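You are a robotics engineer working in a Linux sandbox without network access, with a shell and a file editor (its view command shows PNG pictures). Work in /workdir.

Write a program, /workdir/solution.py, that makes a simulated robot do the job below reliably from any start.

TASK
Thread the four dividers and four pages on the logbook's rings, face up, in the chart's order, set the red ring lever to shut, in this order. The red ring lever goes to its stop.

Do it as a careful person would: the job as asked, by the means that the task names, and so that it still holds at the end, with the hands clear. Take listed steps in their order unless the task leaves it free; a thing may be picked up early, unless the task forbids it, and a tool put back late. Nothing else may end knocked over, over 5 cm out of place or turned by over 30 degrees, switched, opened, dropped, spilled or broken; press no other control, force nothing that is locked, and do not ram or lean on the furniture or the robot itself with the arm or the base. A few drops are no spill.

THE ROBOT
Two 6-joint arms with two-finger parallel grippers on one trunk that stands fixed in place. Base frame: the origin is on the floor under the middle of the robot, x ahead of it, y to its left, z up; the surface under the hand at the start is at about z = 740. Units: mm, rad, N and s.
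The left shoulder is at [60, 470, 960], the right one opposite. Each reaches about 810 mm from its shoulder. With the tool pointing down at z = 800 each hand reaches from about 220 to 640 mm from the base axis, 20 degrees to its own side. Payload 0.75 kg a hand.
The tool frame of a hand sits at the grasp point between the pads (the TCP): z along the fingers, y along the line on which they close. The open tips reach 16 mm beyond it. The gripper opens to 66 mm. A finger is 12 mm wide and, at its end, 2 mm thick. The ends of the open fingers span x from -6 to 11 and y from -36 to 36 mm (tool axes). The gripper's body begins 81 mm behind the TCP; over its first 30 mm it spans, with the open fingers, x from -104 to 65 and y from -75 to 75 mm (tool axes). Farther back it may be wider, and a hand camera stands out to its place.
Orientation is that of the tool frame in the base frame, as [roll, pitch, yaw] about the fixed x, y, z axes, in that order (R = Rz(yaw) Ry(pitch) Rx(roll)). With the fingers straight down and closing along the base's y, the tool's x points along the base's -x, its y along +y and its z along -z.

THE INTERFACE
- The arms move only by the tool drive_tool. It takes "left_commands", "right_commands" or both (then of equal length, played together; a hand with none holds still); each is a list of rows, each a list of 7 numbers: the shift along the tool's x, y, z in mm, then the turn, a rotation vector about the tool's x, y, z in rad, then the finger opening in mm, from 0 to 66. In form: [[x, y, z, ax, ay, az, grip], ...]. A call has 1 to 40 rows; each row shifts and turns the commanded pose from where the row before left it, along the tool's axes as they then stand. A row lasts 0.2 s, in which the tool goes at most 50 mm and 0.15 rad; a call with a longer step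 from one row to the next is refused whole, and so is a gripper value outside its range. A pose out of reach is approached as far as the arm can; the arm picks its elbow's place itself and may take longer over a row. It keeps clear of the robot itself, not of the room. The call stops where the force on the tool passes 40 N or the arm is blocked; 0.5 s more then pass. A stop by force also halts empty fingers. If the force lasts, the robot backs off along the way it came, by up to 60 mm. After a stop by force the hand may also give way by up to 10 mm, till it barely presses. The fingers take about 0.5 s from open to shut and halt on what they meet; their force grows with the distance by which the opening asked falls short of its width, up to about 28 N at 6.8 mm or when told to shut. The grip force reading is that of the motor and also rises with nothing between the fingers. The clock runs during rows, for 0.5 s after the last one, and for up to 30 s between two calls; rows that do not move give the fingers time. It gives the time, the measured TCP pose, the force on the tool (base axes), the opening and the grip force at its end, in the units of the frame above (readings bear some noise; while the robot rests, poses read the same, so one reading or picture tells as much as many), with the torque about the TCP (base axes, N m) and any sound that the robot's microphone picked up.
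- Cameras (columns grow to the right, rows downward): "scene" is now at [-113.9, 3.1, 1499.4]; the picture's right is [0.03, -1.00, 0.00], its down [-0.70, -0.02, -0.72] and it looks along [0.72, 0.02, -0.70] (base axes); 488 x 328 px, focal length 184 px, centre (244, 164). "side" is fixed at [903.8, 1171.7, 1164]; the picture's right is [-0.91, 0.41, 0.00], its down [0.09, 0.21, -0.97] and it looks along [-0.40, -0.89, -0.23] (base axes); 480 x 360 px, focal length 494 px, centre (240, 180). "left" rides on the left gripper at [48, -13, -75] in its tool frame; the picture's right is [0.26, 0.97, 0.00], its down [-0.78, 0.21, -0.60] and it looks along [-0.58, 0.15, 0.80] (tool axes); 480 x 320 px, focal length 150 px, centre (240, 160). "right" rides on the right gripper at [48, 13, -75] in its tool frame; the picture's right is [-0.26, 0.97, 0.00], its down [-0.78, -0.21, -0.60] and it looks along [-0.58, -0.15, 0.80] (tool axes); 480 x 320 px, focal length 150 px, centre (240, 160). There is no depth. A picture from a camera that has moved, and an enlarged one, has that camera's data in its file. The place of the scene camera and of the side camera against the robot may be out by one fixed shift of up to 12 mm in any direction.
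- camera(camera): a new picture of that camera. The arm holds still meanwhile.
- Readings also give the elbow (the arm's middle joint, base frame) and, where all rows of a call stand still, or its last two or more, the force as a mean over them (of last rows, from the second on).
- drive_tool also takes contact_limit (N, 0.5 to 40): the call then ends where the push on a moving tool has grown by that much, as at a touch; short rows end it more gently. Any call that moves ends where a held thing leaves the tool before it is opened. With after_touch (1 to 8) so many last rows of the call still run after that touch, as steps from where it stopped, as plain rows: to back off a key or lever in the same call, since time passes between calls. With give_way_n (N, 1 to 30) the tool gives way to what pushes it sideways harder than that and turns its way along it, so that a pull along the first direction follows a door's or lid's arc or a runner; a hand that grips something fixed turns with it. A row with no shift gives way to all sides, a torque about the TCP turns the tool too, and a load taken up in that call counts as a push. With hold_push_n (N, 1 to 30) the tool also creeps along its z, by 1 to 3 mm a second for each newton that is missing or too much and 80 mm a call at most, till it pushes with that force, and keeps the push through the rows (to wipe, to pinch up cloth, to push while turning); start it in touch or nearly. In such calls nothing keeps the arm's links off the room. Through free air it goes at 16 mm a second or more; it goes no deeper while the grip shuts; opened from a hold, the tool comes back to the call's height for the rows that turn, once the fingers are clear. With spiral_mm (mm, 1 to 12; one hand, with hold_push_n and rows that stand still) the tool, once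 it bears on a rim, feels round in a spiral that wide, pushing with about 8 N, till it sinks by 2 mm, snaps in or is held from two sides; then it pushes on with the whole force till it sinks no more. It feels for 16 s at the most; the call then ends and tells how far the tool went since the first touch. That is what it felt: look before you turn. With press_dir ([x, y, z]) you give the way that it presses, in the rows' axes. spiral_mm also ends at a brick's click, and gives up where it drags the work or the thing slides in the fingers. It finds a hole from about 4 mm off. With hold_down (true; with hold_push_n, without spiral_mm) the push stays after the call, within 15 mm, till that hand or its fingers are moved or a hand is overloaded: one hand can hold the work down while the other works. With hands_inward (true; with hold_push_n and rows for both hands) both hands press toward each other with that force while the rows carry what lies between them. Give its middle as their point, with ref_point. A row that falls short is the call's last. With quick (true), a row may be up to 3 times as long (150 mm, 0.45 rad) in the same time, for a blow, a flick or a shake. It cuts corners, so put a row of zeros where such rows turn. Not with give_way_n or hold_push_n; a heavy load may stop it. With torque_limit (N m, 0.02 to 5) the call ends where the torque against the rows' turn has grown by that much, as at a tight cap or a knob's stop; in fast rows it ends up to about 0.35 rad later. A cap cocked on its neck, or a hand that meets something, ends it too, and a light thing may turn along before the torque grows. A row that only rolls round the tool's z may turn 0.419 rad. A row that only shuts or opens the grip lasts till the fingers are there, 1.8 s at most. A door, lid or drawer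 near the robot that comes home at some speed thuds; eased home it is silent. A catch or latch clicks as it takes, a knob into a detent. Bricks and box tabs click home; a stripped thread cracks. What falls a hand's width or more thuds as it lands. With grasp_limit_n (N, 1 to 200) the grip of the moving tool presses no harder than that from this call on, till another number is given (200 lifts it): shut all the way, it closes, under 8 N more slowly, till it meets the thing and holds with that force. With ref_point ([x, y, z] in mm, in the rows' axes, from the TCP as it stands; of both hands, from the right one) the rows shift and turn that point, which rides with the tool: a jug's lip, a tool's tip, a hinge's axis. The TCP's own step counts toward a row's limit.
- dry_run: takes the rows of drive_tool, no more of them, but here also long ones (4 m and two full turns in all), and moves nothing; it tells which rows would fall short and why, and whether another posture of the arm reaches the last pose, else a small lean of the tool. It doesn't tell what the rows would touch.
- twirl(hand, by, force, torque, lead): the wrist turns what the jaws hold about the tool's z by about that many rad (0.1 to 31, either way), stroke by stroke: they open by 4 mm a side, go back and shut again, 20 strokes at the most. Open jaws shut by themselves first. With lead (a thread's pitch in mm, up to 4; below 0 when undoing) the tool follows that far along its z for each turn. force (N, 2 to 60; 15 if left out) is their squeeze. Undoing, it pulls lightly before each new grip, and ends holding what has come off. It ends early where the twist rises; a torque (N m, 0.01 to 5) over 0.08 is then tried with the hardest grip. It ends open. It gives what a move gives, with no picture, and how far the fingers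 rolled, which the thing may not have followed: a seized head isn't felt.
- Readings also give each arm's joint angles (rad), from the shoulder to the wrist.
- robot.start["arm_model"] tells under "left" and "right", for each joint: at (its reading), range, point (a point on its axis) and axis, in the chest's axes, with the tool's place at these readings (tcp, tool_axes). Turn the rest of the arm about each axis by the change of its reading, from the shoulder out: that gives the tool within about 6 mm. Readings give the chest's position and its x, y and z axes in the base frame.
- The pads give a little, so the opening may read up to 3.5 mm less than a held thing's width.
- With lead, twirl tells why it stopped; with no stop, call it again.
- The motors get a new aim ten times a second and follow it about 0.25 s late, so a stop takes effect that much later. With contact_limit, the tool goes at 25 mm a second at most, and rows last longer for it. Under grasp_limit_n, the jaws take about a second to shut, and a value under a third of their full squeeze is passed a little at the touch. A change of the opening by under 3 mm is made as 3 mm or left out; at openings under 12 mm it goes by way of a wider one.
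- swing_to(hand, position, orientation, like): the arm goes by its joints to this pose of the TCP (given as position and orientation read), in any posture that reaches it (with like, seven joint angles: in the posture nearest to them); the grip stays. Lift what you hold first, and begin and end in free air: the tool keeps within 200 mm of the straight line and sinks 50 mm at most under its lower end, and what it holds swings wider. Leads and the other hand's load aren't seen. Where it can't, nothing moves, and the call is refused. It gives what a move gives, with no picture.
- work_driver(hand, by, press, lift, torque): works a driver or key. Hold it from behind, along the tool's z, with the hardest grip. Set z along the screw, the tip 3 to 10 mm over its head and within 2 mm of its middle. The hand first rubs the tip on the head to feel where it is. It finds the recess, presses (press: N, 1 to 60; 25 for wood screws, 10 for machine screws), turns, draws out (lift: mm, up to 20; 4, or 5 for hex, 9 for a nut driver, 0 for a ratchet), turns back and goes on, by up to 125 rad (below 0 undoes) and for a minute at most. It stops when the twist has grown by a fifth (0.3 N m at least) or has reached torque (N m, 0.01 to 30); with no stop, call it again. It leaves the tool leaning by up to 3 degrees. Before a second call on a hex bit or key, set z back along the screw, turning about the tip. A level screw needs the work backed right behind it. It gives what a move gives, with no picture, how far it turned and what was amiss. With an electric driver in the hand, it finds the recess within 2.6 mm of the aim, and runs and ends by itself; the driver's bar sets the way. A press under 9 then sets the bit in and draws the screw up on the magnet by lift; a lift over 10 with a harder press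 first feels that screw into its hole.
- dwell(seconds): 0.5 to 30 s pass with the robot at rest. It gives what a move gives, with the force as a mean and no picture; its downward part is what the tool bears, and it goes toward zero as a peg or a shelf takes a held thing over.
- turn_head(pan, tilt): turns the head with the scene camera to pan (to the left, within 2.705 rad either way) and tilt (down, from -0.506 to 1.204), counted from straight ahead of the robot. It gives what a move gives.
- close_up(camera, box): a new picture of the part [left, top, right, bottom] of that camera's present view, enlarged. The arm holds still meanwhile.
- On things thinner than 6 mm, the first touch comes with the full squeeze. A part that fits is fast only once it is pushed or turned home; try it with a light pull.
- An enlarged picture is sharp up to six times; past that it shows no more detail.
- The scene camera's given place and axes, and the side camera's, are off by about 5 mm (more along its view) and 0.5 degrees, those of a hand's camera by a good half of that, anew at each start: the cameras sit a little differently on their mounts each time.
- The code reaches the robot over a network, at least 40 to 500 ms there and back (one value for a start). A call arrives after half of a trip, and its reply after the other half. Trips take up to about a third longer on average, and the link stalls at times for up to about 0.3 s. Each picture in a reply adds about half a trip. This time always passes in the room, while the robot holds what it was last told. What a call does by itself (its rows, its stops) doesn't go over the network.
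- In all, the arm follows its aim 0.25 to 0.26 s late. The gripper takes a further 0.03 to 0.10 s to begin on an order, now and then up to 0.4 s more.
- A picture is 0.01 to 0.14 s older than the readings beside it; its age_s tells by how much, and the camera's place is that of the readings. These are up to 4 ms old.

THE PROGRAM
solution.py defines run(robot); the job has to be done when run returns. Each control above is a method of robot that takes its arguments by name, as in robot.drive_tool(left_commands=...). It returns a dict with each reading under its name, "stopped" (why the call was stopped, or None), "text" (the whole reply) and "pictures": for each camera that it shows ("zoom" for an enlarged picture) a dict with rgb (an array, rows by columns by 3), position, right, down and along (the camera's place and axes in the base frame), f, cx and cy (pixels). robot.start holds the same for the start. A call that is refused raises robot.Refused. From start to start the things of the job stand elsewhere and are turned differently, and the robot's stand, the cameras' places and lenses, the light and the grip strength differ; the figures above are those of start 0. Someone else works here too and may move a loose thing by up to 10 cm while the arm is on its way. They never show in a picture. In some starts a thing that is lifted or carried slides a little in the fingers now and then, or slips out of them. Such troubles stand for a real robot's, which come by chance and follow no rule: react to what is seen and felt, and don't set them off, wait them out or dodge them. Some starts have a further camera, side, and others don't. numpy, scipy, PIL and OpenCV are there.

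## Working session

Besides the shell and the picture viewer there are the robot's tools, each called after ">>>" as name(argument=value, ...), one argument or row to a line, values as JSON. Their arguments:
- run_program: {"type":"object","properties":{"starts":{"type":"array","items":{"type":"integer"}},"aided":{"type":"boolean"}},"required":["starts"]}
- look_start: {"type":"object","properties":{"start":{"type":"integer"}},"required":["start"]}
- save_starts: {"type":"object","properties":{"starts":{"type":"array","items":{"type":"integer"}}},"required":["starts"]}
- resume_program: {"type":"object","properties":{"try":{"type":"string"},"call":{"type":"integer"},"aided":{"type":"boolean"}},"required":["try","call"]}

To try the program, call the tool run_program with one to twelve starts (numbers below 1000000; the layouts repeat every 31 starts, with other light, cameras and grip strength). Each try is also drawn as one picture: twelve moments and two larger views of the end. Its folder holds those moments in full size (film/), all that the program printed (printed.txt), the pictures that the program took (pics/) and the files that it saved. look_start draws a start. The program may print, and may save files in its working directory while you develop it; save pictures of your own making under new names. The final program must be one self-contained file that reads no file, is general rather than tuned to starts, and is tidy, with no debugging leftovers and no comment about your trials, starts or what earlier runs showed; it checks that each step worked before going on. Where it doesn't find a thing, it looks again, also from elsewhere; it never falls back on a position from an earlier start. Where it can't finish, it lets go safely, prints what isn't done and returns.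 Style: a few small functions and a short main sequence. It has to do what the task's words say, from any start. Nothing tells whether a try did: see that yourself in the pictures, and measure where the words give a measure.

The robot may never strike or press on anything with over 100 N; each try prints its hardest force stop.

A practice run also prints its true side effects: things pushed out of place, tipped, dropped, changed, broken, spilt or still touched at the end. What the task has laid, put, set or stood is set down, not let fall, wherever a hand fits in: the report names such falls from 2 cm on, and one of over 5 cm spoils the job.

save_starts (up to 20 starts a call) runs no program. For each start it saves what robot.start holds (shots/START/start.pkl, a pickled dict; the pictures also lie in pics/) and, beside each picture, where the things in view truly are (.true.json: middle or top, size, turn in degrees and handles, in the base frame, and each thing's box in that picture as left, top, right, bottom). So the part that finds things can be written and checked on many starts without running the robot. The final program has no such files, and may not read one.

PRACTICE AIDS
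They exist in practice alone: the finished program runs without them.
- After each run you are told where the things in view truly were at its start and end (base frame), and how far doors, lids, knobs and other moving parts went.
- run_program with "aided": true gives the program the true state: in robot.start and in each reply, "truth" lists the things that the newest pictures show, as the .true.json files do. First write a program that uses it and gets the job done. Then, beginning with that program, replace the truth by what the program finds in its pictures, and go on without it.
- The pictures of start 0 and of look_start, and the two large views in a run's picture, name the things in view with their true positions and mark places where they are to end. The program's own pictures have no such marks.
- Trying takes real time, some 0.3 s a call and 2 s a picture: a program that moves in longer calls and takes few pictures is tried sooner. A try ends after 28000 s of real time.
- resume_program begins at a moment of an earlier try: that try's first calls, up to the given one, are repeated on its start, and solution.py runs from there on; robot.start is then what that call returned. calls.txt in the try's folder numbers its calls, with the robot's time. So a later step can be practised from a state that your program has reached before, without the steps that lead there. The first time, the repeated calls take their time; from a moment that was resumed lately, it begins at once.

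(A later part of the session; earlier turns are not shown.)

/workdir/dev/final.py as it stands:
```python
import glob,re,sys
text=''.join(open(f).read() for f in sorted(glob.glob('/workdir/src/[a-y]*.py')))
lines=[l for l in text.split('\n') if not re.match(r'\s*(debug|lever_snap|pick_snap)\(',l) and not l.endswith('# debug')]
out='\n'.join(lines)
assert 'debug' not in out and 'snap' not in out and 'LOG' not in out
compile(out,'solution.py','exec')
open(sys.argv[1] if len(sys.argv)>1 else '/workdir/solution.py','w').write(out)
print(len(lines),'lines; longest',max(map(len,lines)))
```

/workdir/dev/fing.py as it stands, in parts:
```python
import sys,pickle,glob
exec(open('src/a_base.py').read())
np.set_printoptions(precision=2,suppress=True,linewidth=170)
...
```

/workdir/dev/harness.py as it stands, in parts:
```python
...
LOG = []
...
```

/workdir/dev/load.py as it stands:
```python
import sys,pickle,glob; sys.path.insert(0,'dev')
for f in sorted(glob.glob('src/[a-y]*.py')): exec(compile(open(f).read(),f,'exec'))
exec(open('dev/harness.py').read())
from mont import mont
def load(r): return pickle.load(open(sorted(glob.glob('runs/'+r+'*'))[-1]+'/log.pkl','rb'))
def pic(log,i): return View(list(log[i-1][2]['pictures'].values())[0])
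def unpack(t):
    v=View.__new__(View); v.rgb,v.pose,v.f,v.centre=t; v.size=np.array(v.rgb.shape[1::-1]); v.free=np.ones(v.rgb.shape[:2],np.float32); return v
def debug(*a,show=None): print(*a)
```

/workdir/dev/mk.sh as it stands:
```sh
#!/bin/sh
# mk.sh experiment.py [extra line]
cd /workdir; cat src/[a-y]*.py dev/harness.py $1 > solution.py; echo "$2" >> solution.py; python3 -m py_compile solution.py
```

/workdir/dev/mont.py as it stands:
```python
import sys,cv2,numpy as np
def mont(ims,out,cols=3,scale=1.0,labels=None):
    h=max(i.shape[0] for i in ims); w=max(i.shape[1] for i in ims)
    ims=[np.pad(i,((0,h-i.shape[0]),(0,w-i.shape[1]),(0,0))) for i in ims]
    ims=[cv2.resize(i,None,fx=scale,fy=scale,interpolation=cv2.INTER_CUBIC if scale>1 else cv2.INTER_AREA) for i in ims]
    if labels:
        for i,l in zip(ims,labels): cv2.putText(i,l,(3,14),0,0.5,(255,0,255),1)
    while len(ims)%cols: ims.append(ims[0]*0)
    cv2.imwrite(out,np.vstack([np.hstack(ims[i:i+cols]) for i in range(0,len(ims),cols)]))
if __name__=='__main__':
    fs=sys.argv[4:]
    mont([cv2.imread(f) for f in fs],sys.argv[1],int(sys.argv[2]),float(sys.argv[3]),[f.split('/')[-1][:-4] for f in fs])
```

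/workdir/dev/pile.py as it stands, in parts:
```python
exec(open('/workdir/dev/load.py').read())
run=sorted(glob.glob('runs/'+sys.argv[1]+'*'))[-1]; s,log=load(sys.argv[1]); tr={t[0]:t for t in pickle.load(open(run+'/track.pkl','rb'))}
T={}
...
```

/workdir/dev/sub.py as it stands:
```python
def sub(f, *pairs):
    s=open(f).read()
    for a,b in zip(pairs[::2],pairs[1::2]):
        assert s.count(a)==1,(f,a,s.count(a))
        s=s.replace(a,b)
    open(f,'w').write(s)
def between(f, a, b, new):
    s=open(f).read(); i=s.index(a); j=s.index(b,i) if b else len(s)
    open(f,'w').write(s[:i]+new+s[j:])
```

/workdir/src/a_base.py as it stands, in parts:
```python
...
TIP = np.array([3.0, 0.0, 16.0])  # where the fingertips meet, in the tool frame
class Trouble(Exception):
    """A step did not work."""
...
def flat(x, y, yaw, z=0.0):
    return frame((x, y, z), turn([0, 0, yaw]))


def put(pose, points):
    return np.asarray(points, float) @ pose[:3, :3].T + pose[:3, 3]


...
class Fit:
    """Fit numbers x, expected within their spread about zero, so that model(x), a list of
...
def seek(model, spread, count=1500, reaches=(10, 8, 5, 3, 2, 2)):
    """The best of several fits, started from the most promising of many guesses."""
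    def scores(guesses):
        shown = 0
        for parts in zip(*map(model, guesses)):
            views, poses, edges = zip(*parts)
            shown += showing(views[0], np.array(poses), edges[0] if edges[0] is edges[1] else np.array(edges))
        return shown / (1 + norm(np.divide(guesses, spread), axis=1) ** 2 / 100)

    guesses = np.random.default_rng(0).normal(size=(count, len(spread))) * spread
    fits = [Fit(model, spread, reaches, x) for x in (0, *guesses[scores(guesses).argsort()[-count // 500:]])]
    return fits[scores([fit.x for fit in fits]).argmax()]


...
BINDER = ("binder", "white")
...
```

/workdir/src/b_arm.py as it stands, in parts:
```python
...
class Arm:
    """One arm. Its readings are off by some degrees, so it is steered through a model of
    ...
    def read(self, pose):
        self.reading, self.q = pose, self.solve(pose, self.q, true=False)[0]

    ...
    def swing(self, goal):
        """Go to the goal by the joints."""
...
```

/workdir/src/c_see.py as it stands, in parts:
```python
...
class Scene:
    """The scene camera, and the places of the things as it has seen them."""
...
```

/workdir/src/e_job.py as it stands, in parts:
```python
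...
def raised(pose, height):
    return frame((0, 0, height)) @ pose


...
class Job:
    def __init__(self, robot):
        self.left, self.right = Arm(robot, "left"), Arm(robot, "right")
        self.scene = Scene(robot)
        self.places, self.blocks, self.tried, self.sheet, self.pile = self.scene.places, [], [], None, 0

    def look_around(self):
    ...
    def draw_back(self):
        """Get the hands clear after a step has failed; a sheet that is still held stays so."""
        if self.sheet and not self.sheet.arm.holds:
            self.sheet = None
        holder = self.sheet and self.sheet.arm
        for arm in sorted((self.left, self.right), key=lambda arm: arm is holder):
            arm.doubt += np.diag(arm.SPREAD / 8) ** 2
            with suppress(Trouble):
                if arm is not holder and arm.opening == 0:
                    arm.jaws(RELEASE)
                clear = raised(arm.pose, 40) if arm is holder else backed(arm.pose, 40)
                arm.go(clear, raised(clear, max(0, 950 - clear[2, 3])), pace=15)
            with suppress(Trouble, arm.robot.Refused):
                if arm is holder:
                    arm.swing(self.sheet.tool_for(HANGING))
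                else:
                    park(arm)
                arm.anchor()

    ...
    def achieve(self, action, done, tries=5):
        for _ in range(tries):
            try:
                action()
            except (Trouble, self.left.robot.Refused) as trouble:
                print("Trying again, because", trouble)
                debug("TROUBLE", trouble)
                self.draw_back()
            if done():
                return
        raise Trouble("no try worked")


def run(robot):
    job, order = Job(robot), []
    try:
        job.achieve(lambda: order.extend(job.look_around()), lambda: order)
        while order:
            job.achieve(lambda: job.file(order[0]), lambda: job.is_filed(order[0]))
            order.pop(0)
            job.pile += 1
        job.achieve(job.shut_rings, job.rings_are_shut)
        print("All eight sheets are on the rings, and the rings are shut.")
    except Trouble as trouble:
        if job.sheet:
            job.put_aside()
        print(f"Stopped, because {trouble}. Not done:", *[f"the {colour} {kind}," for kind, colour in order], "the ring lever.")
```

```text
truly, at the start (base frame, mm): blue divider middle [546.0, 164.0, 786.0], turned -91.0 degrees; shut down page middle [380.0, -354.0, 762.0], its own corners [[295.0, -304.0, 761.0], [294.0, -412.0, 762.0], [465.0, -412.0, 762.0], [465.0, -304.0, 762.0]], 100% lying open; green divider middle [562.0, -509.0, 786.0], turned -85.0 degrees; cameras page middle [380.0, 336.0, 762.0], its own corners [[295.0, 386.0, 761.0], [295.0, 278.0, 761.0], [465.0, 278.0, 762.0], [465.0, 386.0, 762.0]], 100% lying open; yellow divider middle [566.0, 341.0, 786.0], turned -93.0 degrees; batteries page middle [380.0, -488.0, 762.0], its own corners [[295.0, -438.0, 761.0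], [295.0, -546.0, 761.0], [465.0, -546.0, 762.0], [465.0, -438.0, 762.0]], 100% lying open; red divider middle [568.0, -350.0, 786.0], turned -90.0 degrees; start up page middle [380.0, 202.0, 762.0], its own corners [[295.0, 252.0, 761.0], [295.0, 144.0, 761.0], [465.0, 144.0, 762.0], [465.0, 252.0, 762.0]], 100% lying open; logbook binder middle [426.0, -180.0, 756.0], turned -93.0 degrees; red ring lever middle [342.0, -111.0, 751.0], turned to 45.0 degrees (shut 0.0, open 45.0); logbook ring bow middle [430.0, -103.0, 774.0], turned to 45.0 degrees (shut 0.0, open 45.0); logbook front cover middle [436.0, 25.0, 741.0], turned to -0.0 degrees (shut 90.0, open 0.0); logbook spine middle [431.0, -77.0, 741.0], turned to -0.0 degrees (shut 90.0, open 0.0); box file middle [805.0, -600.0, 920.0], turned -90.0 degrees
truly, at the end (base frame, mm): blue divider middle [426.0, -192.0, 744.0], turned -94.0 degrees; shut down page middle [426.0, -189.0, 745.0], its own corners [[342.0, -136.0, 745.0], [338.0, -244.0, 745.0], [509.0, -250.0, 745.0], [513.0, -142.0, 745.0]], 100% lying open; green divider middle [423.0, -194.0, 746.0], turned -94.0 degrees; cameras page middle [425.0, -189.0, 747.0], its own corners [[342.0, -136.0, 747.0], [337.0, -244.0, 747.0], [508.0, -251.0, 747.0], [513.0, -143.0, 747.0]], 100% lying open; yellow divider middle [424.0, -194.0, 748.0], turned -94.0 degrees; batteries page middle [426.0, -189.0, 749.0], its own corners [[342.0, -137.0, 749.0], [339.0, -245.0, 749.0], [510.0, -249.0, 749.0], [513.0, -141.0, 749.0]], 100% lying open; red divider middle [424.0, -194.0, 750.0], turned -94.0 degrees; start up page middle [427.0, -189.0, 753.0], its own corners [[342.0, -137.0, 751.0], [341.0, -245.0, 750.0], [510.0, -248.0, 750.0], [513.0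, -141.0, 751.0]], 100% lying open; logbook binder middle [425.0, -180.0, 756.0], turned -94.0 degrees; red ring lever middle [351.0, -111.0, 761.0], turned to -0.0 degrees (shut 0.0, open 45.0); logbook ring bow middle [429.0, -127.0, 775.0], turned to -0.0 degrees (shut 0.0, open 45.0)
truly, parts that move: red ring lever turns from 0 (shut) to 45 (open) degrees: 45 at the start, -0 to 45 on the way, -0 at the end; logbook ring bow turns from 0 (shut) to 45 (open) degrees: 45 at the start, -0 to 45 on the way, -0 at the end; logbook front cover turns from 90 (shut) to 0 (open) degrees: -0 at the start, -0 to 1.5 on the way, -0 at the end; logbook spine turns from 90 (shut) to 0 (open) degrees: -0 at the start, -2.1 to -0 on the way, -0 at the end; hole punch lever turns from 0 (shut) to 16 (open) degrees: -0 at the start, -0 to -0 on the way, -0 at the end
All eight sheets are on the rings, and the rings are shut.

start 59085: the program ran to its end; ended at 1126 s after 600 calls; force stops 0; side effects: none; picture: runs/039_start59085/film.png
truly, at the start (base frame, mm): blue divider middle [558.0, 276.0, 786.0], turned -90.0 degrees; shut down page middle [380.0, -254.0, 762.0], its own corners [[294.0, -204.0, 761.0], [294.0, -312.0, 762.0], [465.0, -312.0, 762.0], [465.0, -204.0, 762.0]], 100% lying open; green divider middle [570.0, -404.0, 786.0], turned -88.0 degrees; cameras page middle [380.0, 436.0, 762.0], its own corners [[295.0, 486.0, 761.0], [295.0, 378.0, 761.0], [466.0, 378.0, 762.0], [466.0, 486.0, 762.0]], 100% lying open; yellow divider middle [551.0, 456.0, 786.0], turned -91.0 degrees; batteries page middle [380.0, -388.0, 762.0], its own corners [[294.0, -338.0, 761.0], [294.0, -446.0, 761.0], [465.0, -446.0, 762.0], [465.0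, -338.0, 762.0]], 100% lying open; red divider middle [554.0, -247.0, 786.0], turned -86.0 degrees; start up page middle [380.0, 302.0, 762.0], its own corners [[295.0, 352.0, 761.0], [295.0, 244.0, 761.0], [466.0, 244.0, 762.0], [466.0, 352.0, 762.0]], 100% lying open; logbook binder middle [441.0, -75.0, 756.0], turned -93.0 degrees; red ring lever middle [358.0, -7.0, 751.0], turned to 45.0 degrees (shut 0.0, open 45.0); logbook front cover middle [451.0, 130.0, 741.0], turned to -0.0 degrees (shut 90.0, open 0.0); logbook ring bow middle [445.0, 2.0, 774.0], turned to 45.0 degrees (shut 0.0, open 45.0); logbook spine middle [446.0, 28.0, 741.0], turned to -0.0 degrees (shut 90.0, open 0.0)
truly, at the end (base frame, mm): blue divider middle [441.0, -89.0, 744.0], turned -93.0 degrees; shut down page middle [440.0, -83.0, 745.0], its own corners [[357.0, -29.0, 745.0], [352.0, -137.0, 745.0], [523.0, -144.0, 745.0], [528.0, -37.0, 745.0]], 100% lying open; green divider middle [442.0, -89.0, 746.0], turned -92.0 degrees; cameras page middle [439.0, -84.0, 747.0], its own corners [[357.0, -28.0, 747.0], [349.0, -135.0, 747.0], [520.0, -148.0, 747.0], [528.0, -40.0, 747.0]], 100% lying open; yellow divider middle [441.0, -89.0, 748.0], turned -93.0 degrees; batteries page middle [441.0, -84.0, 749.0], its own corners [[359.0, -28.0, 749.0], [351.0, -136.0, 749.0], [522.0, -148.0, 749.0], [529.0, -40.0, 749.0]], 100% lying open; red divider middle [442.0, -89.0, 750.0], turned -93.0 degrees; start up page middle [439.0, -85.0, 751.0], its own corners [[356.0, -32.0, 750.0], [351.0, -139.0, 750.0], [522.0, -147.0, 750.0], [527.0, -39.0, 751.0]], 100% lying open; logbook binder middle [441.0, -76.0, 756.0], turned -93.0 degrees; red ring lever middle [366.0, -9.0, 761.0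], turned to -0.0 degrees (shut 0.0, open 45.0)
truly, parts that move: red ring lever turns from 0 (shut) to 45 (open) degrees: 45 at the start, -0 to 45 on the way, -0 at the end; logbook front cover turns from 90 (shut) to 0 (open) degrees: -0 at the start, -0 to 1.7 on the way, -0 at the end; logbook ring bow turns from 0 (shut) to 45 (open) degrees: 45 at the start, -0 to 45 on the way, -0 at the end; logbook spine turns from 90 (shut) to 0 (open) degrees: -0 at the start, -2.3 to 0.2 on the way, -0 at the end; hole punch lever turns from 0 (shut) to 16 (open) degrees: -0 at the start, -0 to -0 on the way, -0 at the end
All eight sheets are on the rings, and the rings are shut.
```

```bash
cd /workdir; ls -la --time-style=full-iso runs/039_start49208 | grep -v " fit"; ls -la --time-style=full-iso runs/039_start49208 | grep " fit" | tail -4; cat runs/039_start49208/printed.txt; tail -12 runs/039_start49208/calls.txt; ls -la --time-style=full-iso runs/039_start49208/pics | tail -4; for d in runs/039*; do echo $d $(stat -c %y $d/solution.py | cut -c12-19) $(stat -c %y $d/calls.txt | cut -c12-19) $(du -sm $d | cut -f1); done; df -h /workdir /tmp; free -m
```

```text
total 21224
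drwxr-xr-x   4 agent agent   12288 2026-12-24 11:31:05.943721290 +0000 .
drwxr-xr-x 105 agent agent    4096 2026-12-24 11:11:22.231671363 +0000 ..
-rw-r--r--   1 agent agent    9934 1970-01-01 00:00:00.000000000 +0000 calls.txt
drwxr-xr-x   2 agent agent    4096 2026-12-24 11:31:05.891721288 +0000 film
-rw-r--r--   1 agent agent 1224439 1970-01-01 00:00:00.000000000 +0000 film.png
drwxr-xr-x   2 agent agent   16384 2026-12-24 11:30:24.231831382 +0000 pics
-rw-r--r--   1 agent agent       0 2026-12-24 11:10:24.211668916 +0000 printed.txt
-rw-r--r--   1 agent agent   58793 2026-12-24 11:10:23.887763240 +0000 solution.py
-rw-r--r--   1 agent agent  114827 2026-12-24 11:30:00.185575913 +0000 fit444_fix_0.jpg
-rw-r--r--   1 agent agent  110238 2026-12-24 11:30:02.296308173 +0000 fit446_fix_0.jpg
-rw-r--r--   1 agent agent  116562 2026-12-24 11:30:22.041180876 +0000 fit459_fix_0.jpg
-rw-r--r--   1 agent agent  123151 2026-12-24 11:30:23.393991023 +0000 fit460_fix_0.jpg
450 752.1 s drive_tool
451 753.6 s drive_tool
452 755.0 s drive_tool
453 756.7 s drive_tool
454 758.2 s drive_tool
455 759.5 s drive_tool
456 762.9 s drive_tool
457 765.6 s drive_tool
458 769.9 s drive_tool
459 770.1 s camera
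460 770.7 s camera
461 771.4 s close_up
-rw-r--r-- 1 agent agent    200 1970-01-01 00:00:00.000000000 +0000 511_left.json
-rw-r--r-- 1 agent agent 244630 1970-01-01 00:00:00.000000000 +0000 511_left.png
-rw-r--r-- 1 agent agent    189 1970-01-01 00:00:00.000000000 +0000 512_zoom.json
-rw-r--r-- 1 agent agent 233774 1970-01-01 00:00:00.000000000 +0000 512_zoom.png
runs/039_start153392 11:10:29 00:00:00 174
runs/039_start329097 11:11:21 00:00:00 181
runs/039_start371624 11:09:55 00:00:00 181
runs/039_start401208 11:10:24 00:00:00 164
runs/039_start49208 11:10:23 00:00:00 66
runs/039_start544508 11:11:22 00:00:00 222
runs/039_start59085 11:09:56 00:00:00 185
runs/039_start592160 11:09:58 00:00:00 166
runs/039_start661364 11:10:27 00:00:00 181
runs/039_start73732 11:09:56 00:00:00 174
runs/039_start834416 11:11:21 00:00:00 171
runs/039_start95784 11:11:17 00:00:00 166
Filesystem      Size  Used Avail Use% Mounted on
/dev/vda        252G   14G   68G  17% /
/dev/vda        252G   14G   68G  17% /
               total        used        free      shared  buff/cache   available
Mem:            3984         433        2978          13         829        3551
Swap:              0           0           0
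```

```bash
cd /workdir && grep -n -E "HOLES|LOOSE|TROUBLE|pitch|watch|grip" runs/039_start544508/dbg.txt | cut -d: -f2 | cut -c1-130
```

```text
21 grip ('divider', 'blue') (30, 36, 0) 34 28.2
46 watch 190
53 pitch 28
65 HOLES ('divider', 'blue') 0 [ -1.    0.  -17.9  -0.4   0.4 -17.8] -19.8
65 pitch 54
74 grip ('page', 'blue') (66, 44, 30) 34 25.0
113 watch 190
120 pitch 32
132 HOLES ('page', 'blue') 0 [ 0.5  4.9 -2.4  0.8  5.1 -3.3] -16
135 HOLES ('page', 'blue') 1 [ 1.6 -0.3 -1.1  1.6 -0.7 -2.5] -16
139 pitch 34
156 HOLES ('page', 'blue') 0 [  0.4  -1.1 -10.    0.4  -0.9 -10.3] -16
159 LOOSE [  0.6  -0.5 -20.7   0.2  -0.1 -20.4] True
159 pitch 48
168 grip ('divider', 'green') (30, 36, 0) 34 28.2
204 watch 190
211 pitch 27
223 HOLES ('divider', 'green') 0 [  0.9   0.6 -16.7   0.8   0.2 -15.8] -17.8
223 pitch 51
232 grip ('page', 'green') (66, 36, 0) 26 28.7
258 watch 190
265 pitch 32
277 HOLES ('page', 'green') 0 [  0.6   1.1  -6.7   0.9  -0.9 -10.9] -16
280 LOOSE [  1.   -0.2 -18.5   0.6   0.4 -18.2] True
280 pitch 45
289 grip ('divider', 'yellow') (30, 36, 0) 34 28.2
315 watch 190
322 pitch 28
336 HOLES ('divider', 'yellow') 0 [ -1.    0.9 -15.1  -1.4   0.6 -14.3] -15.7
336 pitch 48
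345 grip ('page', 'yellow') (66, 36, 0) 26 28.7
385 watch 190
392 pitch 30
408 HOLES ('page', 'yellow') 0 [ 5.9  7.5 -4.6  6.1  3.6 -3.7] -16
411 HOLES ('page', 'yellow') 1 [ 0.5 -1.8 -5.4 -0.   0.  -1.1] -16
414 HOLES ('page', 'yellow') 2 [  0.1  -1.3 -10.9  -0.4   1.6  -1. ] -16
418 pitch 30
430 HOLES ('page', 'yellow') 0 [ 5.6  6.6 -6.8  4.9  3.4 -3.5] -16
433 HOLES ('page', 'yellow') 1 [ 0.   4.  -4.5 -0.6 -0.6 -5.3] -16
437 pitch 29
448 HOLES ('page', 'yellow') 0 [ 4.2  7.7 -7.9  2.9  4.7 -3.3] -16
452 pitch 29
462 HOLES ('page', 'yellow') 0 [ 6.2  7.5 -7.5  5.2  3.8 -3.3] -16
465 HOLES ('page', 'yellow') 1 [ 0.   4.1 -4.1 -0.4  0.  -3.5] -16
467 TROUBLE its holes do not go onto the posts
497 watch 190
504 pitch 33
536 HOLES ('page', 'yellow') 0 [ -0.3  -1.2 -13.1  -0.2  -1.3 -12.2] -16
539 LOOSE [ -0.5  -0.4 -17.3  -0.6  -0.9 -17. ] True
539 pitch 42
548 grip ('divider', 'red') (30, 36, 0) 34 28.2
579 watch 190
586 pitch 27
618 HOLES ('divider', 'red') 0 [  1.1  -0.  -11.8   1.1  -0.2 -10.2] -13.9
618 pitch 45
627 grip ('page', 'red') (66, 36, 0) 26 28.7
653 watch 190
660 pitch 30
692 HOLES ('page', 'red') 0 [ -0.2  -1.6 -11.1  -0.2   0.3  -9.9] -16
695 LOOSE [  0.5  -1.3 -15.2   0.4  -0.9 -15.7] True
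695 pitch 51
704 lever pitch 60 right 0
```

```bash
cd /workdir && python3 - <<'E'
exec(open('dev/load.py').read())
run='runs/039_start544508'
s,log=pickle.load(open(run+'/log.pkl','rb'))
tr=pickle.load(open(run+'/track.pkl','rb'))
H={int(l.split()[0]):l.strip() for l in open(run+'/dbg.txt') if l.split()[1]=='holes'}
out=[]
for n,side,pose,op,err,pl in tr:
    if (392<=n<=433 or 504<=n<=536) and side=='right':
        r=log[n-1][2]
        out.append((n,f"{n} {put(inv(pl[BINDER])@pose,TIP)} F{r['right_force']} {np.round(np.array(r['right_joint angles'])[Arm.JOINTS]*1000).astype(int)} rows {len(log[n-1][1]['right_commands'])}"))
out+=[(n,'      '+l) for n,l in H.items() if 392<=n<=433 or 504<=n<=536]
for _,l in sorted(out): print(l)
E
```

```text
      392 holes [  2.6 -16.3  37.    1.5  -7.6  44.8]
393 [ -0.6 -48.7 112.7] F[6.6, 2.3, -2.3] [ 429  740 1452 1229 1164 -394] rows 3
394 [  3.3 -51.8 107.6] F[-1.1, -0.6, -1.0] [ 424  749 1454 1239 1148 -424] rows 5
      396 holes [ 3.4 -1.3 15.9  3.  -1.2 17. ]
397 [  3.4 -50.4  94.3] F[-1.0, 0.2, -0.1] [ 429  773 1454 1248 1131 -435] rows 5
398 [  2.2 -48.3  95.2] F[1.1, 0.5, -0.3] [ 433  773 1454 1251 1134 -433] rows 4
399 [  1.8 -48.5  94.1] F[-1.1, -0.1, -0.4] [ 433  773 1454 1248 1134 -429] rows 4
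      401 holes [1.1 1.9 3.  0.8 1.8 2.8]
402 [  0.2 -47.6  92. ] F[-4.0, -1.0, -0.3] [ 436  773 1457 1243 1129 -429] rows 4
403 [  1.  -47.2  93.9] F[0.0, 0.2, -0.1] [ 435  773 1454 1248 1133 -433] rows 4
      405 holes [ 0.1  2.7  2.6 -0.8  3.3  3. ]
406 [  3.9 -58.   74.1] F[4.3, 1.9, -1.4] [ 414  813 1459 1267 1126 -482] rows 11
      408 holes [ 5.9  7.5 -4.6  6.1  3.6 -3.7]
409 [  0.9 -68.   70.3] F[-1.3, -0.1, -0.3] [ 393  831 1429 1216 1178 -485] rows 6
      411 holes [ 0.5 -1.8 -5.4 -0.   0.  -1.1]
412 [ -1.4 -68.2  65.1] F[1.1, 0.2, -1.7] [ 394  827 1459 1237 1154 -501] rows 4
      414 holes [  0.1  -1.3 -10.9  -0.4   1.6  -1. ]
415 [  0.6 -47.9 105.2] F[2.2, 0.5, -1.6] [ 431  757 1454 1246 1154 -429] rows 13
416 [ -1.3 -63.7 119.2] F[-2.4, -0.9, -1.1] [ 391  759 1410 1204 1262 -504] rows 3
      418 holes [  2.  -19.1  23.3  -4.2   1.4  43.3]
419 [ -1.7 -49.6 104.9] F[6.9, 2.8, -2.3] [ 435  724 1508 1257 1101 -188] rows 8
420 [  0.1 -49.  101.6] F[2.7, 1.8, -1.5] [ 436  731 1515 1286 1089 -232] rows 5
      422 holes [ 0.4  4.4 13.8 -0.4  4.7 14.1]
423 [  1.6 -50.6  91.9] F[4.5, 0.7, -1.0] [ 431  752 1517 1306 1082 -255] rows 5
424 [ -0.9 -50.   89.5] F[3.6, 0.7, -0.5] [ 433  756 1518 1297 1086 -253] rows 4
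425 [ -0.2 -49.3  89.7] F[3.0, 0.9, -1.0] [ 435  756 1518 1304 1082 -253] rows 4
      427 holes [ 0.2  4.1  2.4 -1.   4.1  2.3]
428 [  1.1 -58.2  73.2] F[0.8, 0.7, -0.7] [ 417  789 1520 1316 1082 -304] rows 12
      430 holes [ 5.6  6.6 -6.8  4.9  3.4 -3.5]
431 [ -2.9 -65.4  68.8] F[2.2, -0.1, -0.5] [ 400  806 1497 1271 1127 -304] rows 6
      433 holes [ 0.   4.  -4.5 -0.6 -0.6 -5.3]
      504 holes [-0.8 -8.  37.1 -1.1 -2.7 41.5]
505 [ -1.8 -55.  102. ] F[5.4, 2.6, -1.7] [ 426  761 1415 1148 1176 -375] rows 3
506 [ -2.8 -55.   91.9] F[0.9, 0.6, -0.9] [ 428  775 1426 1159 1161 -410] rows 4
      508 holes [-4.5  0.7  7.6 -5.2  0.6  5.9]
509 [  0.3 -53.5  84.7] F[-1.8, -0.2, 0.0] [ 431  792 1417 1166 1147 -429] rows 4
510 [  0.8 -52.3  85.7] F[1.7, 1.1, -0.7] [ 431  792 1417 1173 1147 -436] rows 4
511 [ -0.5 -53.7  83.9] F[-0.1, 0.3, 0.1] [ 433  792 1419 1161 1143 -428] rows 4
      513 holes [-1.6  1.5 -1.7 -1.9  1.4 -2.5]
514 [ -0.3 -52.4  82.8] F[1.1, 0.4, -1.2] [ 436  791 1419 1155 1136 -424] rows 4
515 [  0.2 -51.7  84.9] F[2.1, 0.8, -0.4] [ 436  791 1415 1161 1140 -424] rows 4
516 [ -1.  -52.1  84. ] F[-2.4, -0.7, -0.9] [ 436  791 1419 1157 1141 -428] rows 4
      518 holes [-2.3  2.5 -1.9 -2.8  2.7 -2.2]
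519 [ -0.6 -52.   84.3] F[3.3, 2.0, -1.5] [ 438  791 1415 1152 1140 -412] rows 4
520 [  0.2 -51.2  85.5] F[1.3, 1.1, -0.7] [ 436  789 1414 1159 1140 -422] rows 4
521 [  0.5 -51.8  85.2] F[0.8, -0.2, -0.4] [ 436  789 1412 1152 1140 -414] rows 4
      523 holes [-0.6  2.8 -0.5 -0.9  2.5 -1.2]
524 [ -0.7 -51.3  84.6] F[0.5, -0.1, -0.6] [ 440  789 1415 1152 1138 -417] rows 4
525 [ -0.3 -51.6  84.8] F[3.2, 0.8, -1.9] [ 438  789 1415 1150 1136 -415] rows 4
526 [  0.8 -51.2  85.9] F[0.3, 1.2, -0.7] [ 438  787 1415 1157 1136 -421] rows 4
      528 holes [ 0.1  3.7 -0.  -0.4  3.6 -0.3]
529 [ -0.7 -51.6  84.7] F[1.0, -0.4, -0.5] [ 438  787 1419 1157 1136 -426] rows 4
530 [  0.7 -52.   85.7] F[0.2, 1.4, -0.7] [ 438  787 1412 1147 1134 -417] rows 4
531 [ -0.3 -51.5  85.3] F[-3.9, -0.4, -0.7] [ 438  787 1417 1154 1136 -421] rows 4
      533 holes [-1.3  3.  -0.7 -1.7  3.  -1.2]
534 [  0.3 -61.4  68.1] F[0.0, 0.0, 0.6] [ 419  817 1426 1164 1131 -464] rows 11
      536 holes [ -0.3  -1.2 -13.1  -0.2  -1.3 -12.2]
```

```bash
cd /workdir && cat dev/strokes.py; python3 dev/strokes.py 038 039 | cut -c1-260 | tail -32; cat dev/v.py
```

```text
import sys,glob,re
import numpy as np
for run in sorted(sum([glob.glob('runs/'+a+'*') for a in sys.argv[1:]],[])):
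    prev=[]; out=''
    for l in open(run+'/dbg.txt'):
        if ' holes ' in l: prev.append(np.array(l[l.index('[')+1:l.index(']')].split(),float))
        if "HOLES ('page" in l:
            f=lambda h:'(%.0f %.0f|%.0f %.0f)'%(h[1],h[2],h[4],h[5])
            if l.split()[4]=='0': out+=f"\n{run[5:8]}/{run[14:]}:{l.split()[0]} {l.split()[3][1]} "+f(prev[-2])+' >'
            out+=' '+f(prev[-1])
    print(out,end='')
038/31036:270 g (4 3|4 2) > (-1 -11|-0 -11)
038/31036:404 y (4 3|4 2) > (2 -4|5 -4) (-2 -10|-1 -7)
038/31036:556 r (4 2|4 1) > (2 -2|6 -2) (-1 -7|0 -4) (1 -9|-1 -7)
038/372013:141 b (4 2|4 2) > (5 -2|3 -3) (-1 -4|-1 -5) (-1 -6|-1 -7)
038/372013:282 g (4 3|5 3) > (-1 -12|-0 -12)
038/372013:414 y (3 2|3 1) > (6 -4|5 -4) (-0 -2|-1 -3) (-2 -5|-1 -5)
038/372013:584 r (4 2|4 2) > (6 -4|4 -3) (-2 -7|-1 -7)
038/620356:134 b (4 3|3 2) > (1 -5|1 -11)
038/620356:270 g (4 4|3 4) > (0 -9|-0 -11)
038/620356:404 y (3 3|3 2) > (-1 -7|4 -3) (-0 -11|2 -3) (-1 -15|-1 -6)
038/620356:533 r (3 2|3 2) > (-1 -11|1 -4) (-1 -11|0 -10)
038/930022:130 b (3 1|3 1) > (0 -9|-0 -12)
038/930022:259 g (4 2|3 2) > (-1 -12|-0 -13)
038/930022:393 y (3 2|4 2) > (-0 -4|3 -4) (-1 -10|2 -3) (-1 -14|-1 -7)
038/930022:541 r (4 2|4 2) > (-1 -9|-1 -7)
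039/153392:141 b (4 3|4 3) > (3 -2|4 -3) (-1 -4|-1 -6)
039/153392:268 g (4 4|4 3) > (4 -2|0 -9) (-2 -4|0 -9) (-2 -8|0 -10)
039/153392:411 y (3 3|4 3) > (2 -0|3 -3) (-2 -4|-1 -6) (-2 -9|-1 -9)
039/153392:564 r (5 3|5 2) > (-2 -10|-0 -9)
039/329097:138 b (4 2|3 2) > (4 -2|6 -4) (-1 -5|-1 -7)
039/329097:275 g (3 2|4 3) > (-1 -12|-1 -13)
039/329097:416 y (4 4|4 4) > (2 -3|4 -4) (2 -2|3 -3) (-2 -3|-1 -2) (-2 -10|-2 -7)
039/329097:562 r (4 3|4 3) > (-1 -9|-0 -6)
039/371624:135 b (4 3|3 3) > (-1 -10|-0 -10)
039/371624:261 g (4 3|4 3) > (0 -4|8 -5) (1 -4|3 -2) (2 -4|-1 -6)
039/371624:288 g (4 2|4 2) > (-1 -12|-0 -12)
039/371624:415 y (3 2|4 2) > (6 -4|3 -2) (-2 -3|-2 -2) (-2 -7|-2 -6)
039/371624:568 r (4 3|4 3) > (-1 -10|0 -9)
039/401208:138 b (4 2|4 2) > (4 -1|5 -2) (-2 -4|-2 -6) (-2 -8|-2 -9)
039/401208:273 g (4 3|4 3) > (-1 -12|-0 -13)
039/401208:399 y (4 2|4 4) > (-2 -10|0 -9)
039/401208:525 r (4 2|3 1) > (-1 -9|0 -7)
# v.py RUN cols scale call numbers...  (log numbering)
import sys,pickle,glob; sys.path.insert(0,'dev')
from mont import mont
import numpy as np
run=sorted(glob.glob('runs/'+sys.argv[1]+'*'))[-1]
start,log=pickle.load(open(run+'/log.pkl','rb'))
ims=[];lab=[]
for a in sys.argv[4:]:
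    r=[int(x) for x in a.split('-')]
    for i in range(r[0],r[-1]+1):
        for c in log[i-1][2]['pictures'].values():
            ims.append((255*(c['rgb'][...,::-1]/255.)**.7).astype(np.uint8)); lab.append(f"{i} {log[i-1][1].get('camera')}")
mont(ims,'/tmp/a.png',int(sys.argv[2]),float(sys.argv[3]),lab)Traceback (most recent call last):
  File "/workdir/dev/strokes.py", line 5, in <module>
    for l in open(run+'/dbg.txt'):
             ~~~~^^^^^^^^^^^^^^^^
FileNotFoundError: [Errno 2] No such file or directory: 'runs/039_start49208/dbg.txt'
```

```bash
cd /workdir && tail -22 runs/039_start592160/dbg.txt | cut -c1-150; python3 - <<'E'
import pickle
s,log=pickle.load(open('/workdir/runs/039_start592160/log.pkl','rb'))
print([(i+1,k.get('camera')) for i,(n,k,r) in enumerate(log) if i>520 and n in('camera','close_up')])
E
```

```text
518 holes [0.6 3.2 2.1 0.  3.5 2.1]
521 binder [ 0.   0.   0.   0.1 -0.   0.1] 0.96
521 sheet [ 1.1 -0.8 -0.8  5.9 -0.6  1.5  1.7 -1.2  1.   2.4  0.4  4. ] 0.79
521 rims [-0.2 -0.5  0.7 -0.9 -0.7  1.2] [[16, 10], [16, 11]]
521 holes [  2.4  -0.2 -10.7   1.7  -0.3 -11.5]
521 HOLES ('page', 'red') 0 [  2.4  -0.2 -10.7   1.7  -0.3 -11.5] -16
524 binder [-0.   0.  -0.   0.1  0.3 -0.3] 0.97
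524 sheet [-0.3 -1.6 -5.1  1.6  0.3 -0.4  0.4  0.9  0.5  2.1  1.5  0.7] 0.84
524 rims [-0.2 -0.2  0.2 -0.4 -0.6  0.9] [[15, 13], [14, 11]]
524 holes [  1.4  -0.6 -15.    1.2   0.  -14.5]
524 LOOSE [  1.4  -0.6 -15.    1.2   0.  -14.5] True
524 pitch 42
524 lay [ -0. -93.  13.]
530 check ('binder', 'white') 0.92 [ 0.  -0.1  0. ]
531 check ('page', 'red') 0.54 [0.4 1.2 0.6]
532 check ('binder', 'white') 0.92 [-0. -0. -0.]
533 lever pitch 60 right 0
535 fix right [-1.2  0.4 -0.7 -0.2 -0.   0.1] 0.6 157 173
537 fix right [-0.2 -0.1 -0.2  0.   0.   0. ] 0.3 124 148
537 target 0.84 [-0. -0. -0.]
558 check ('binder', 'white') 0.88 [-0.6 -2.1 -1.1]
559 red 0.0
[(523, 'scene'), (524, 'left'), (530, 'scene'), (531, 'scene'), (532, 'scene'), (535, 'right'), (537, 'right'), (542, 'right'), (545, 'right'), (548, 'right'), (550, 'right'), (553, 'right'), (558, 'scene'), (559, 'scene')]
```

```bash
cd /workdir && python3 dev/v.py 039_start592160 3 1 523 524 531 537 558 559
```

```text
(no output)
```

View /tmp/a.png

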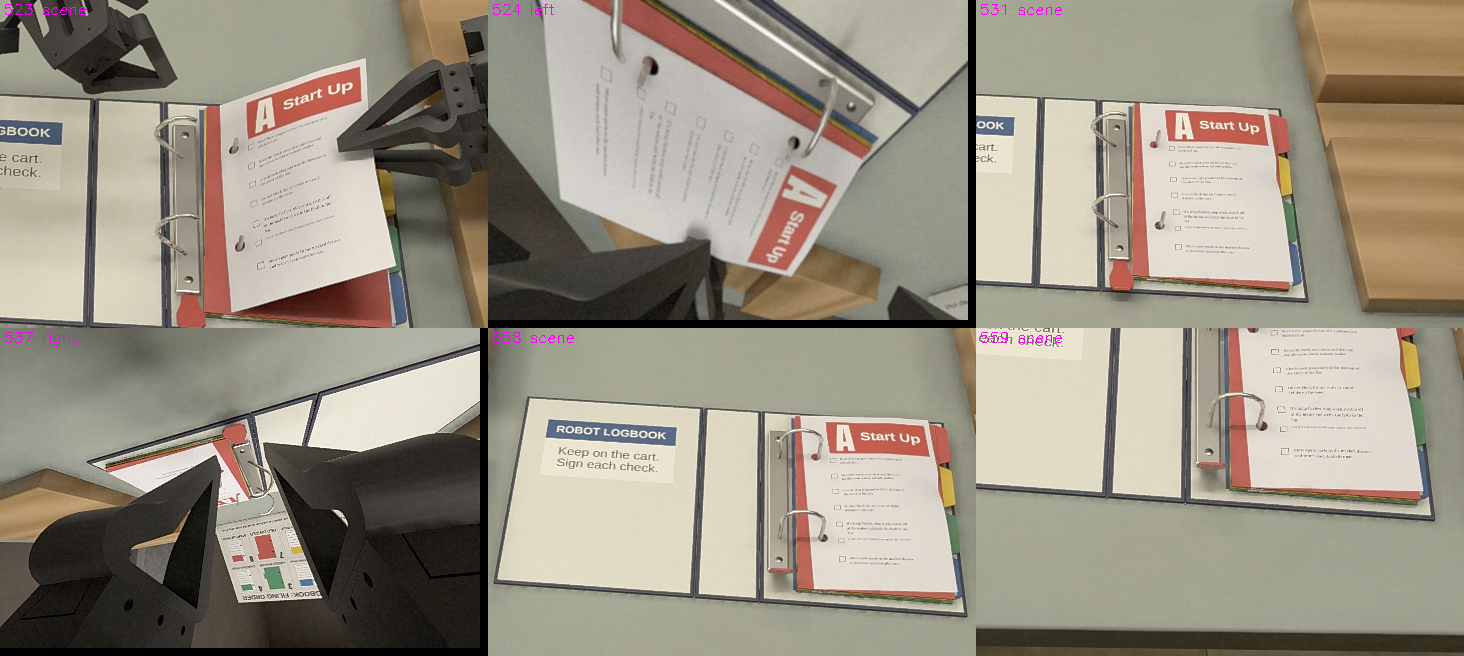

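```bash
cd /workdir && python3 - <<'E'
import pickle,sys,cv2,numpy as np
sys.path.insert(0,'dev')
from mont import mont
s,log=pickle.load(open('/workdir/runs/039_start592160/log.pkl','rb'))
print([(i+1,k.get('camera')) for i,(n,k,r) in enumerate(log) if 465<i<524 and n in('camera','close_up')])
def im(i): return list(log[i-1][2]['pictures'].values())[0]['rgb'][...,::-1]
a=cv2.resize(im(558)[70:300,290:488],None,fx=2.5,fy=2.5,interpolation=cv2.INTER_CUBIC)
a=np.clip((a.astype(float)-60)*1.8,0,255).astype(np.uint8)
b=cv2.resize(im(535),None,fx=575/320,fy=575/320,interpolation=cv2.INTER_CUBIC)
cv2.imwrite('/tmp/b.png',np.hstack([a,b]))
for i in range(466,500):
    n,k,r=log[i-1]
    if n=='drive_tool': print(i,list(k)[0][:5],r['left_width'],r['right_width'],r['left_force'],r['right_force'])
E
awk '$1>=462 && $1<=507' runs/039_start592160/dbg.txt | cut -c1-150
```

```text
[(472, 'scene'), (473, 'scene'), (474, 'scene'), (477, 'left'), (479, 'left'), (495, 'left'), (496, 'right'), (497, 'scene'), (505, 'scene'), (506, 'left'), (508, 'right'), (509, 'scene'), (510, 'left'), (513, 'scene'), (514, 'left'), (517, 'scene'), (518, 'left'), (520, 'scene'), (521, 'left'), (523, 'scene'), (524, 'left')]
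467 right 65.9 30.6 [-0.5, 2.4, 0.5] [-0.8, -1.0, 0.4]
468 right 65.9 30.4 [-1.4, 2.0, 0.7] [0.1, 0.2, -1.7]
469 right 65.9 30.4 [-1.7, 0.6, 0.0] [-0.3, 0.6, -3.3]
470 left_ 65.9 30.4 [5.5, -0.4, 0.7] [1.1, 1.0, -3.0]
471 right 65.9 66.0 [4.3, -0.1, 0.9] [0.6, -0.7, -2.9]
476 left_ 65.9 66.0 [1.2, 1.2, 3.4] [2.9, 1.2, -0.6]
478 left_ 25.9 66.0 [-1.7, 1.4, 3.8] [2.3, 0.2, -0.9]
480 left_ 25.9 66.0 [-1.9, 0.7, 0.5] [1.3, 0.3, -0.7]
481 left_ 25.9 66.0 [0.8, 0.2, -1.5] [2.0, 0.6, -0.7]
482 left_ 25.9 66.0 [3.1, 0.7, -4.9] [2.4, -0.3, -0.5]
483 left_ 25.9 66.0 [-1.5, -0.6, -4.7] [1.4, -0.6, -1.4]
484 left_ 25.9 66.0 [-0.8, 0.2, -2.4] [1.3, 0.4, -0.9]
485 left_ 25.9 66.0 [-0.9, 1.0, -1.9] [1.7, -0.4, -0.9]
486 left_ 25.9 66.0 [0.0, -1.0, -2.3] [1.8, 0.3, -1.0]
487 left_ 25.9 66.0 [-0.2, 0.1, -2.9] [2.2, -0.8, 0.4]
488 left_ 25.9 66.0 [0.1, -0.1, -1.7] [1.4, -0.9, -0.5]
489 left_ 7.7 66.0 [-0.3, -0.8, -2.5] [1.3, 0.6, -1.2]
490 left_ 7.7 66.0 [-0.8, -0.8, 0.8] [0.8, 0.6, -0.1]
491 left_ 1.2 66.0 [-0.1, -0.8, 1.2] [0.8, 0.6, 0.4]
492 left_ 1.2 66.0 [0.9, -0.6, -3.5] [1.7, -0.6, 0.4]
493 left_ 1.2 66.0 [-4.8, 3.9, 0.5] [0.7, 0.1, 0.2]
494 right 1.2 56.0 [-3.7, 3.7, 1.4] [1.6, 0.2, 1.6]
498 right 1.2 56.0 [-1.5, 2.2, 0.0] [-4.0, -3.5, 2.4]
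499 right 1.2 1.6 [-1.1, 2.0, 1.5] [-2.6, -2.3, 2.8]
463 binder [-0.  -0.  -0.   0.1  0.3 -0.2] 0.98
463 sheet [-0.6 -0.1 -0.2 -0.2  0.   0.1  0.   0.  -0.   0.  -0.  -0. ] 0.86
463 rims [ 0.2 -0.4  0.1  0.4 -0.4 -0.4] [[13, 9], [12, 10]]
463 holes [-0.3  0.5  6.8 -0.1  0.5  6.6]
466 binder [ 0.   0.   0.  -0.   0.3 -0.2] 0.98
466 sheet [ 0.4  0.1 -0.   0.1 -0.   0.1 -0.   0.   0.   0.  -0.   0. ] 0.84
466 rims [ 0.2 -0.5  0.6  0.1 -0.6  0.5] [[13, 9], [14, 9]]
466 holes [  1.    0.4 -11.3   0.9   0.6 -10.7]
466 HOLES ('divider', 'red') 0 [  1.    0.4 -11.3   0.9   0.6 -10.7] -14.1
466 pitch 42
466 lay [-60. -93.  13.]
472 check ('binder', 'white') 0.92 [-0.  -0.1 -0. ]
473 check ('divider', 'red') 0.88 [-0.4  0.1 -2.2]
474 check ('page', 'red') 0.92 [ 0. -0.  0.]
475 grip ('page', 'red') (66, 36, 0) 26 28.7
477 fix left [-0.6 -0.2  1.5  0.3  0.2 -0. ] 1.4 315 375
479 fix left [-0.5 -0.1  0.3 -0.1  0.   0.1] 0.6 222 291
479 target 0.95 [ 0.1  0.  -0. ]
495 fix left [-12.4  -4.6  -0.1   0.5  -1.8  -0.2] 3.5 45 80
496 fix right [ 0.3  0.  -0.2 -0.1  0.1 -0. ] 0.3 113 116
497 sheet [-0.3 -7.7 -7.   0.  -1.3 -6.   1.  -1.  -2.1  0.1  0.4 -0.2] 0.9
499 width 1.2 1.6
503 watch 200
505 check ('binder', 'white') 0.92 [0. 0. 0.]
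506 fix left [ 9.2  5.7  3.7 -0.7  0.9  0.2] 3.2 59 120
```

View /tmp/b.png

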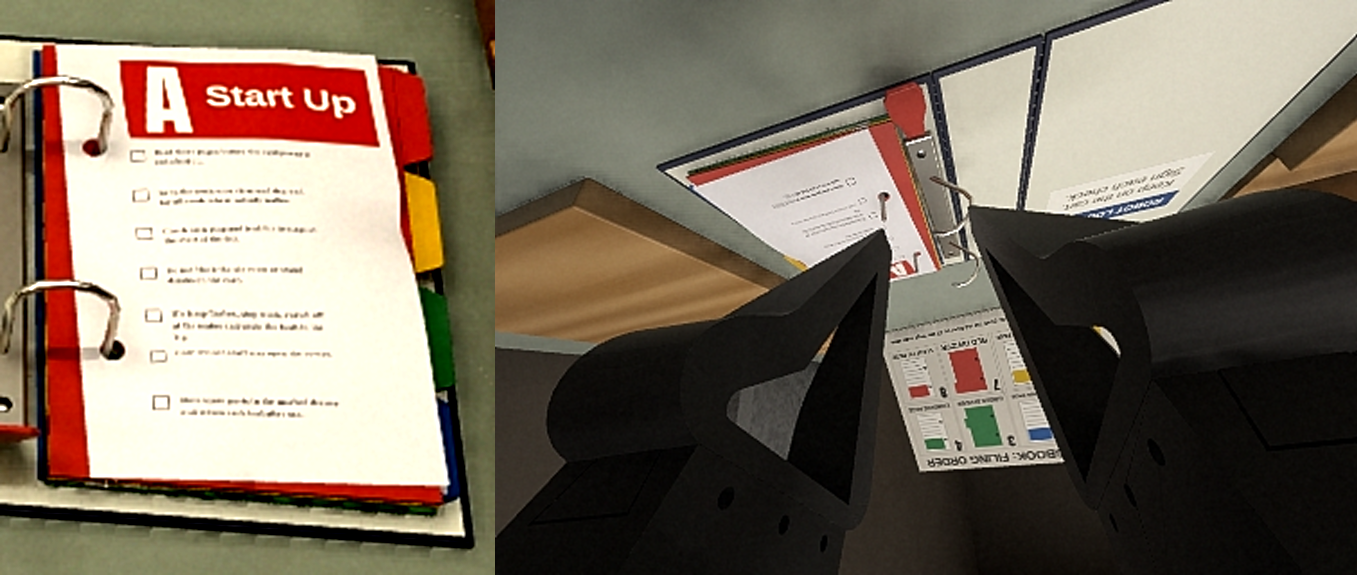

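```bash
cd /workdir && cat > dev/mem.py <<'E'
# replay the stripped program on a logged run; tell peak memory of its own and divergence
import sys,pickle,tracemalloc,time,subprocess,numpy as np
subprocess.run(['python3','dev/final.py','/tmp/fin.py'])
start,log=pickle.load(open(f'runs/{sys.argv[1]}/log.pkl','rb')); log=log[:int(sys.argv[2])]
G={}; exec(compile(open('/tmp/fin.py').read(),'/tmp/fin.py','exec'),G)
class Fake:
    class Refused(Exception): pass
    def __init__(s): s.start,s.i,s.worst=start,0,0
    def __getattr__(s,name):
        def f(**k):
            while s.i<len(log) and log[s.i][0]=='camera' and name!='camera': s.i+=1
            if s.i>=len(log): raise EOFError
            n,kk,r=log[s.i]; s.i+=1
            if n!=name: print('diverged',s.i,n,name); raise EOFError
            for key in k:
                if key.endswith('commands'): s.worst=max(s.worst,abs(np.array(k[key])-kk[key]).max())
            return r
        return f
R=Fake(); tracemalloc.start(); t=time.process_time()
try: G['run'](R)
except EOFError: pass
print('calls',R.i,'worst row difference',R.worst,'peak MB',tracemalloc.get_traced_memory()[1]>>20,'cpu',round(time.process_time()-t))
E
python3 dev/mem.py 039_start95784 140
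python3 - <<'E'
exec(open('dev/sub.py').read())
sub('src/a_base.py','''    fits = [Fit(model, spread, reaches, x) for x in (0, *guesses[scores(guesses).argsort()[-count // 500:]])]
''','''    promise = np.concatenate([scores(some) for some in np.array_split(guesses, count // 250)])
    fits = [Fit(model, spread, reaches, x) for x in (0, *guesses[promise.argsort()[-count // 500:]])]
''')
f='src/e_job.py'
sub(f,'''        self.scene = Scene(robot)
        self.places, self.blocks, self.tried, self.sheet, self.pile = self.scene.places, [], [], None, 0
''','''        self.scene, self.failures = Scene(robot), (Trouble, robot.Refused)
        self.places, self.blocks, self.tried = self.scene.places, [], []
        self.sheet, self.pile = None, 0  # the sheet in hand, and the height of those filed
''')
sub(f,'''            with suppress(Trouble):
                if arm is not holder''','''            with suppress(*self.failures):
                if arm is not holder''')
sub(f,"with suppress(Trouble, arm.robot.Refused):","with suppress(*self.failures):")
sub(f,'''        with suppress(Trouble):
            arm.swing(raised(spot''','''        with suppress(*self.failures):
            arm.swing(raised(spot''')
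sub(f,"except (Trouble, self.left.robot.Refused) as trouble:","except self.failures as trouble:")
sub(f,"    except Trouble as trouble:\n        if job.sheet","    except job.failures as trouble:\n        if job.sheet")
E
python3 dev/mem.py 039_start95784 140
```

```text
1095 lines; longest 128
calls 140 worst row difference 4.3315139919286594e-08 peak MB 412 cpu 120
1097 lines; longest 128
calls 140 worst row difference 4.3315139919286594e-08 peak MB 65 cpu 111
```

```bash
cd /workdir && cat > dev/e16.py <<'E'
SNAP = False
def lever_snap(job, goal): pass
COUNT = {}
def nth(k): COUNT[k] = COUNT.get(k, 0)+1; return COUNT[k]
_locate = Scene.locate
def locate(self, thing):
    pose = _locate(self, thing); n = nth(thing)
    if (thing == ('divider', 'blue') and n == 1): pose = self.places[thing] = pose @ flat(10, -45, .1); print('stale divider', len(LOG))
    if (thing == ('page', 'blue') and n == 1): pose = self.places[thing] = pose @ flat(-10, 20, 0); print('stale page', len(LOG))
    return pose
Scene.locate = locate
_bring = Job.bring_to_posts
def bring(self):
    n = nth('bring')
    if n == 1: self.places[BINDER] = self.places[BINDER] @ flat(-70, 30, .15); print('stale binder', len(LOG))
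    _bring(self)
    if n == 2: self.places[BINDER] = self.places[BINDER] @ flat(-30, 25, .05); print('stale binder late', len(LOG))
Job.bring_to_posts = bring
_hand_over = Job.hand_over
def hand_over(self):
    last = ('page', 'blue') if self.places[BINDER][0, 3] > 490 else ('page', 'green') if self.places[BINDER][0, 3] > 450 else ('divider', 'green')
    if self.sheet.thing == last: raise Trouble('injected')
    _hand_over(self)
Job.hand_over = hand_over
exp = main_run
E
sh dev/mk.sh dev/e16.py
```

```text
(no output)
```

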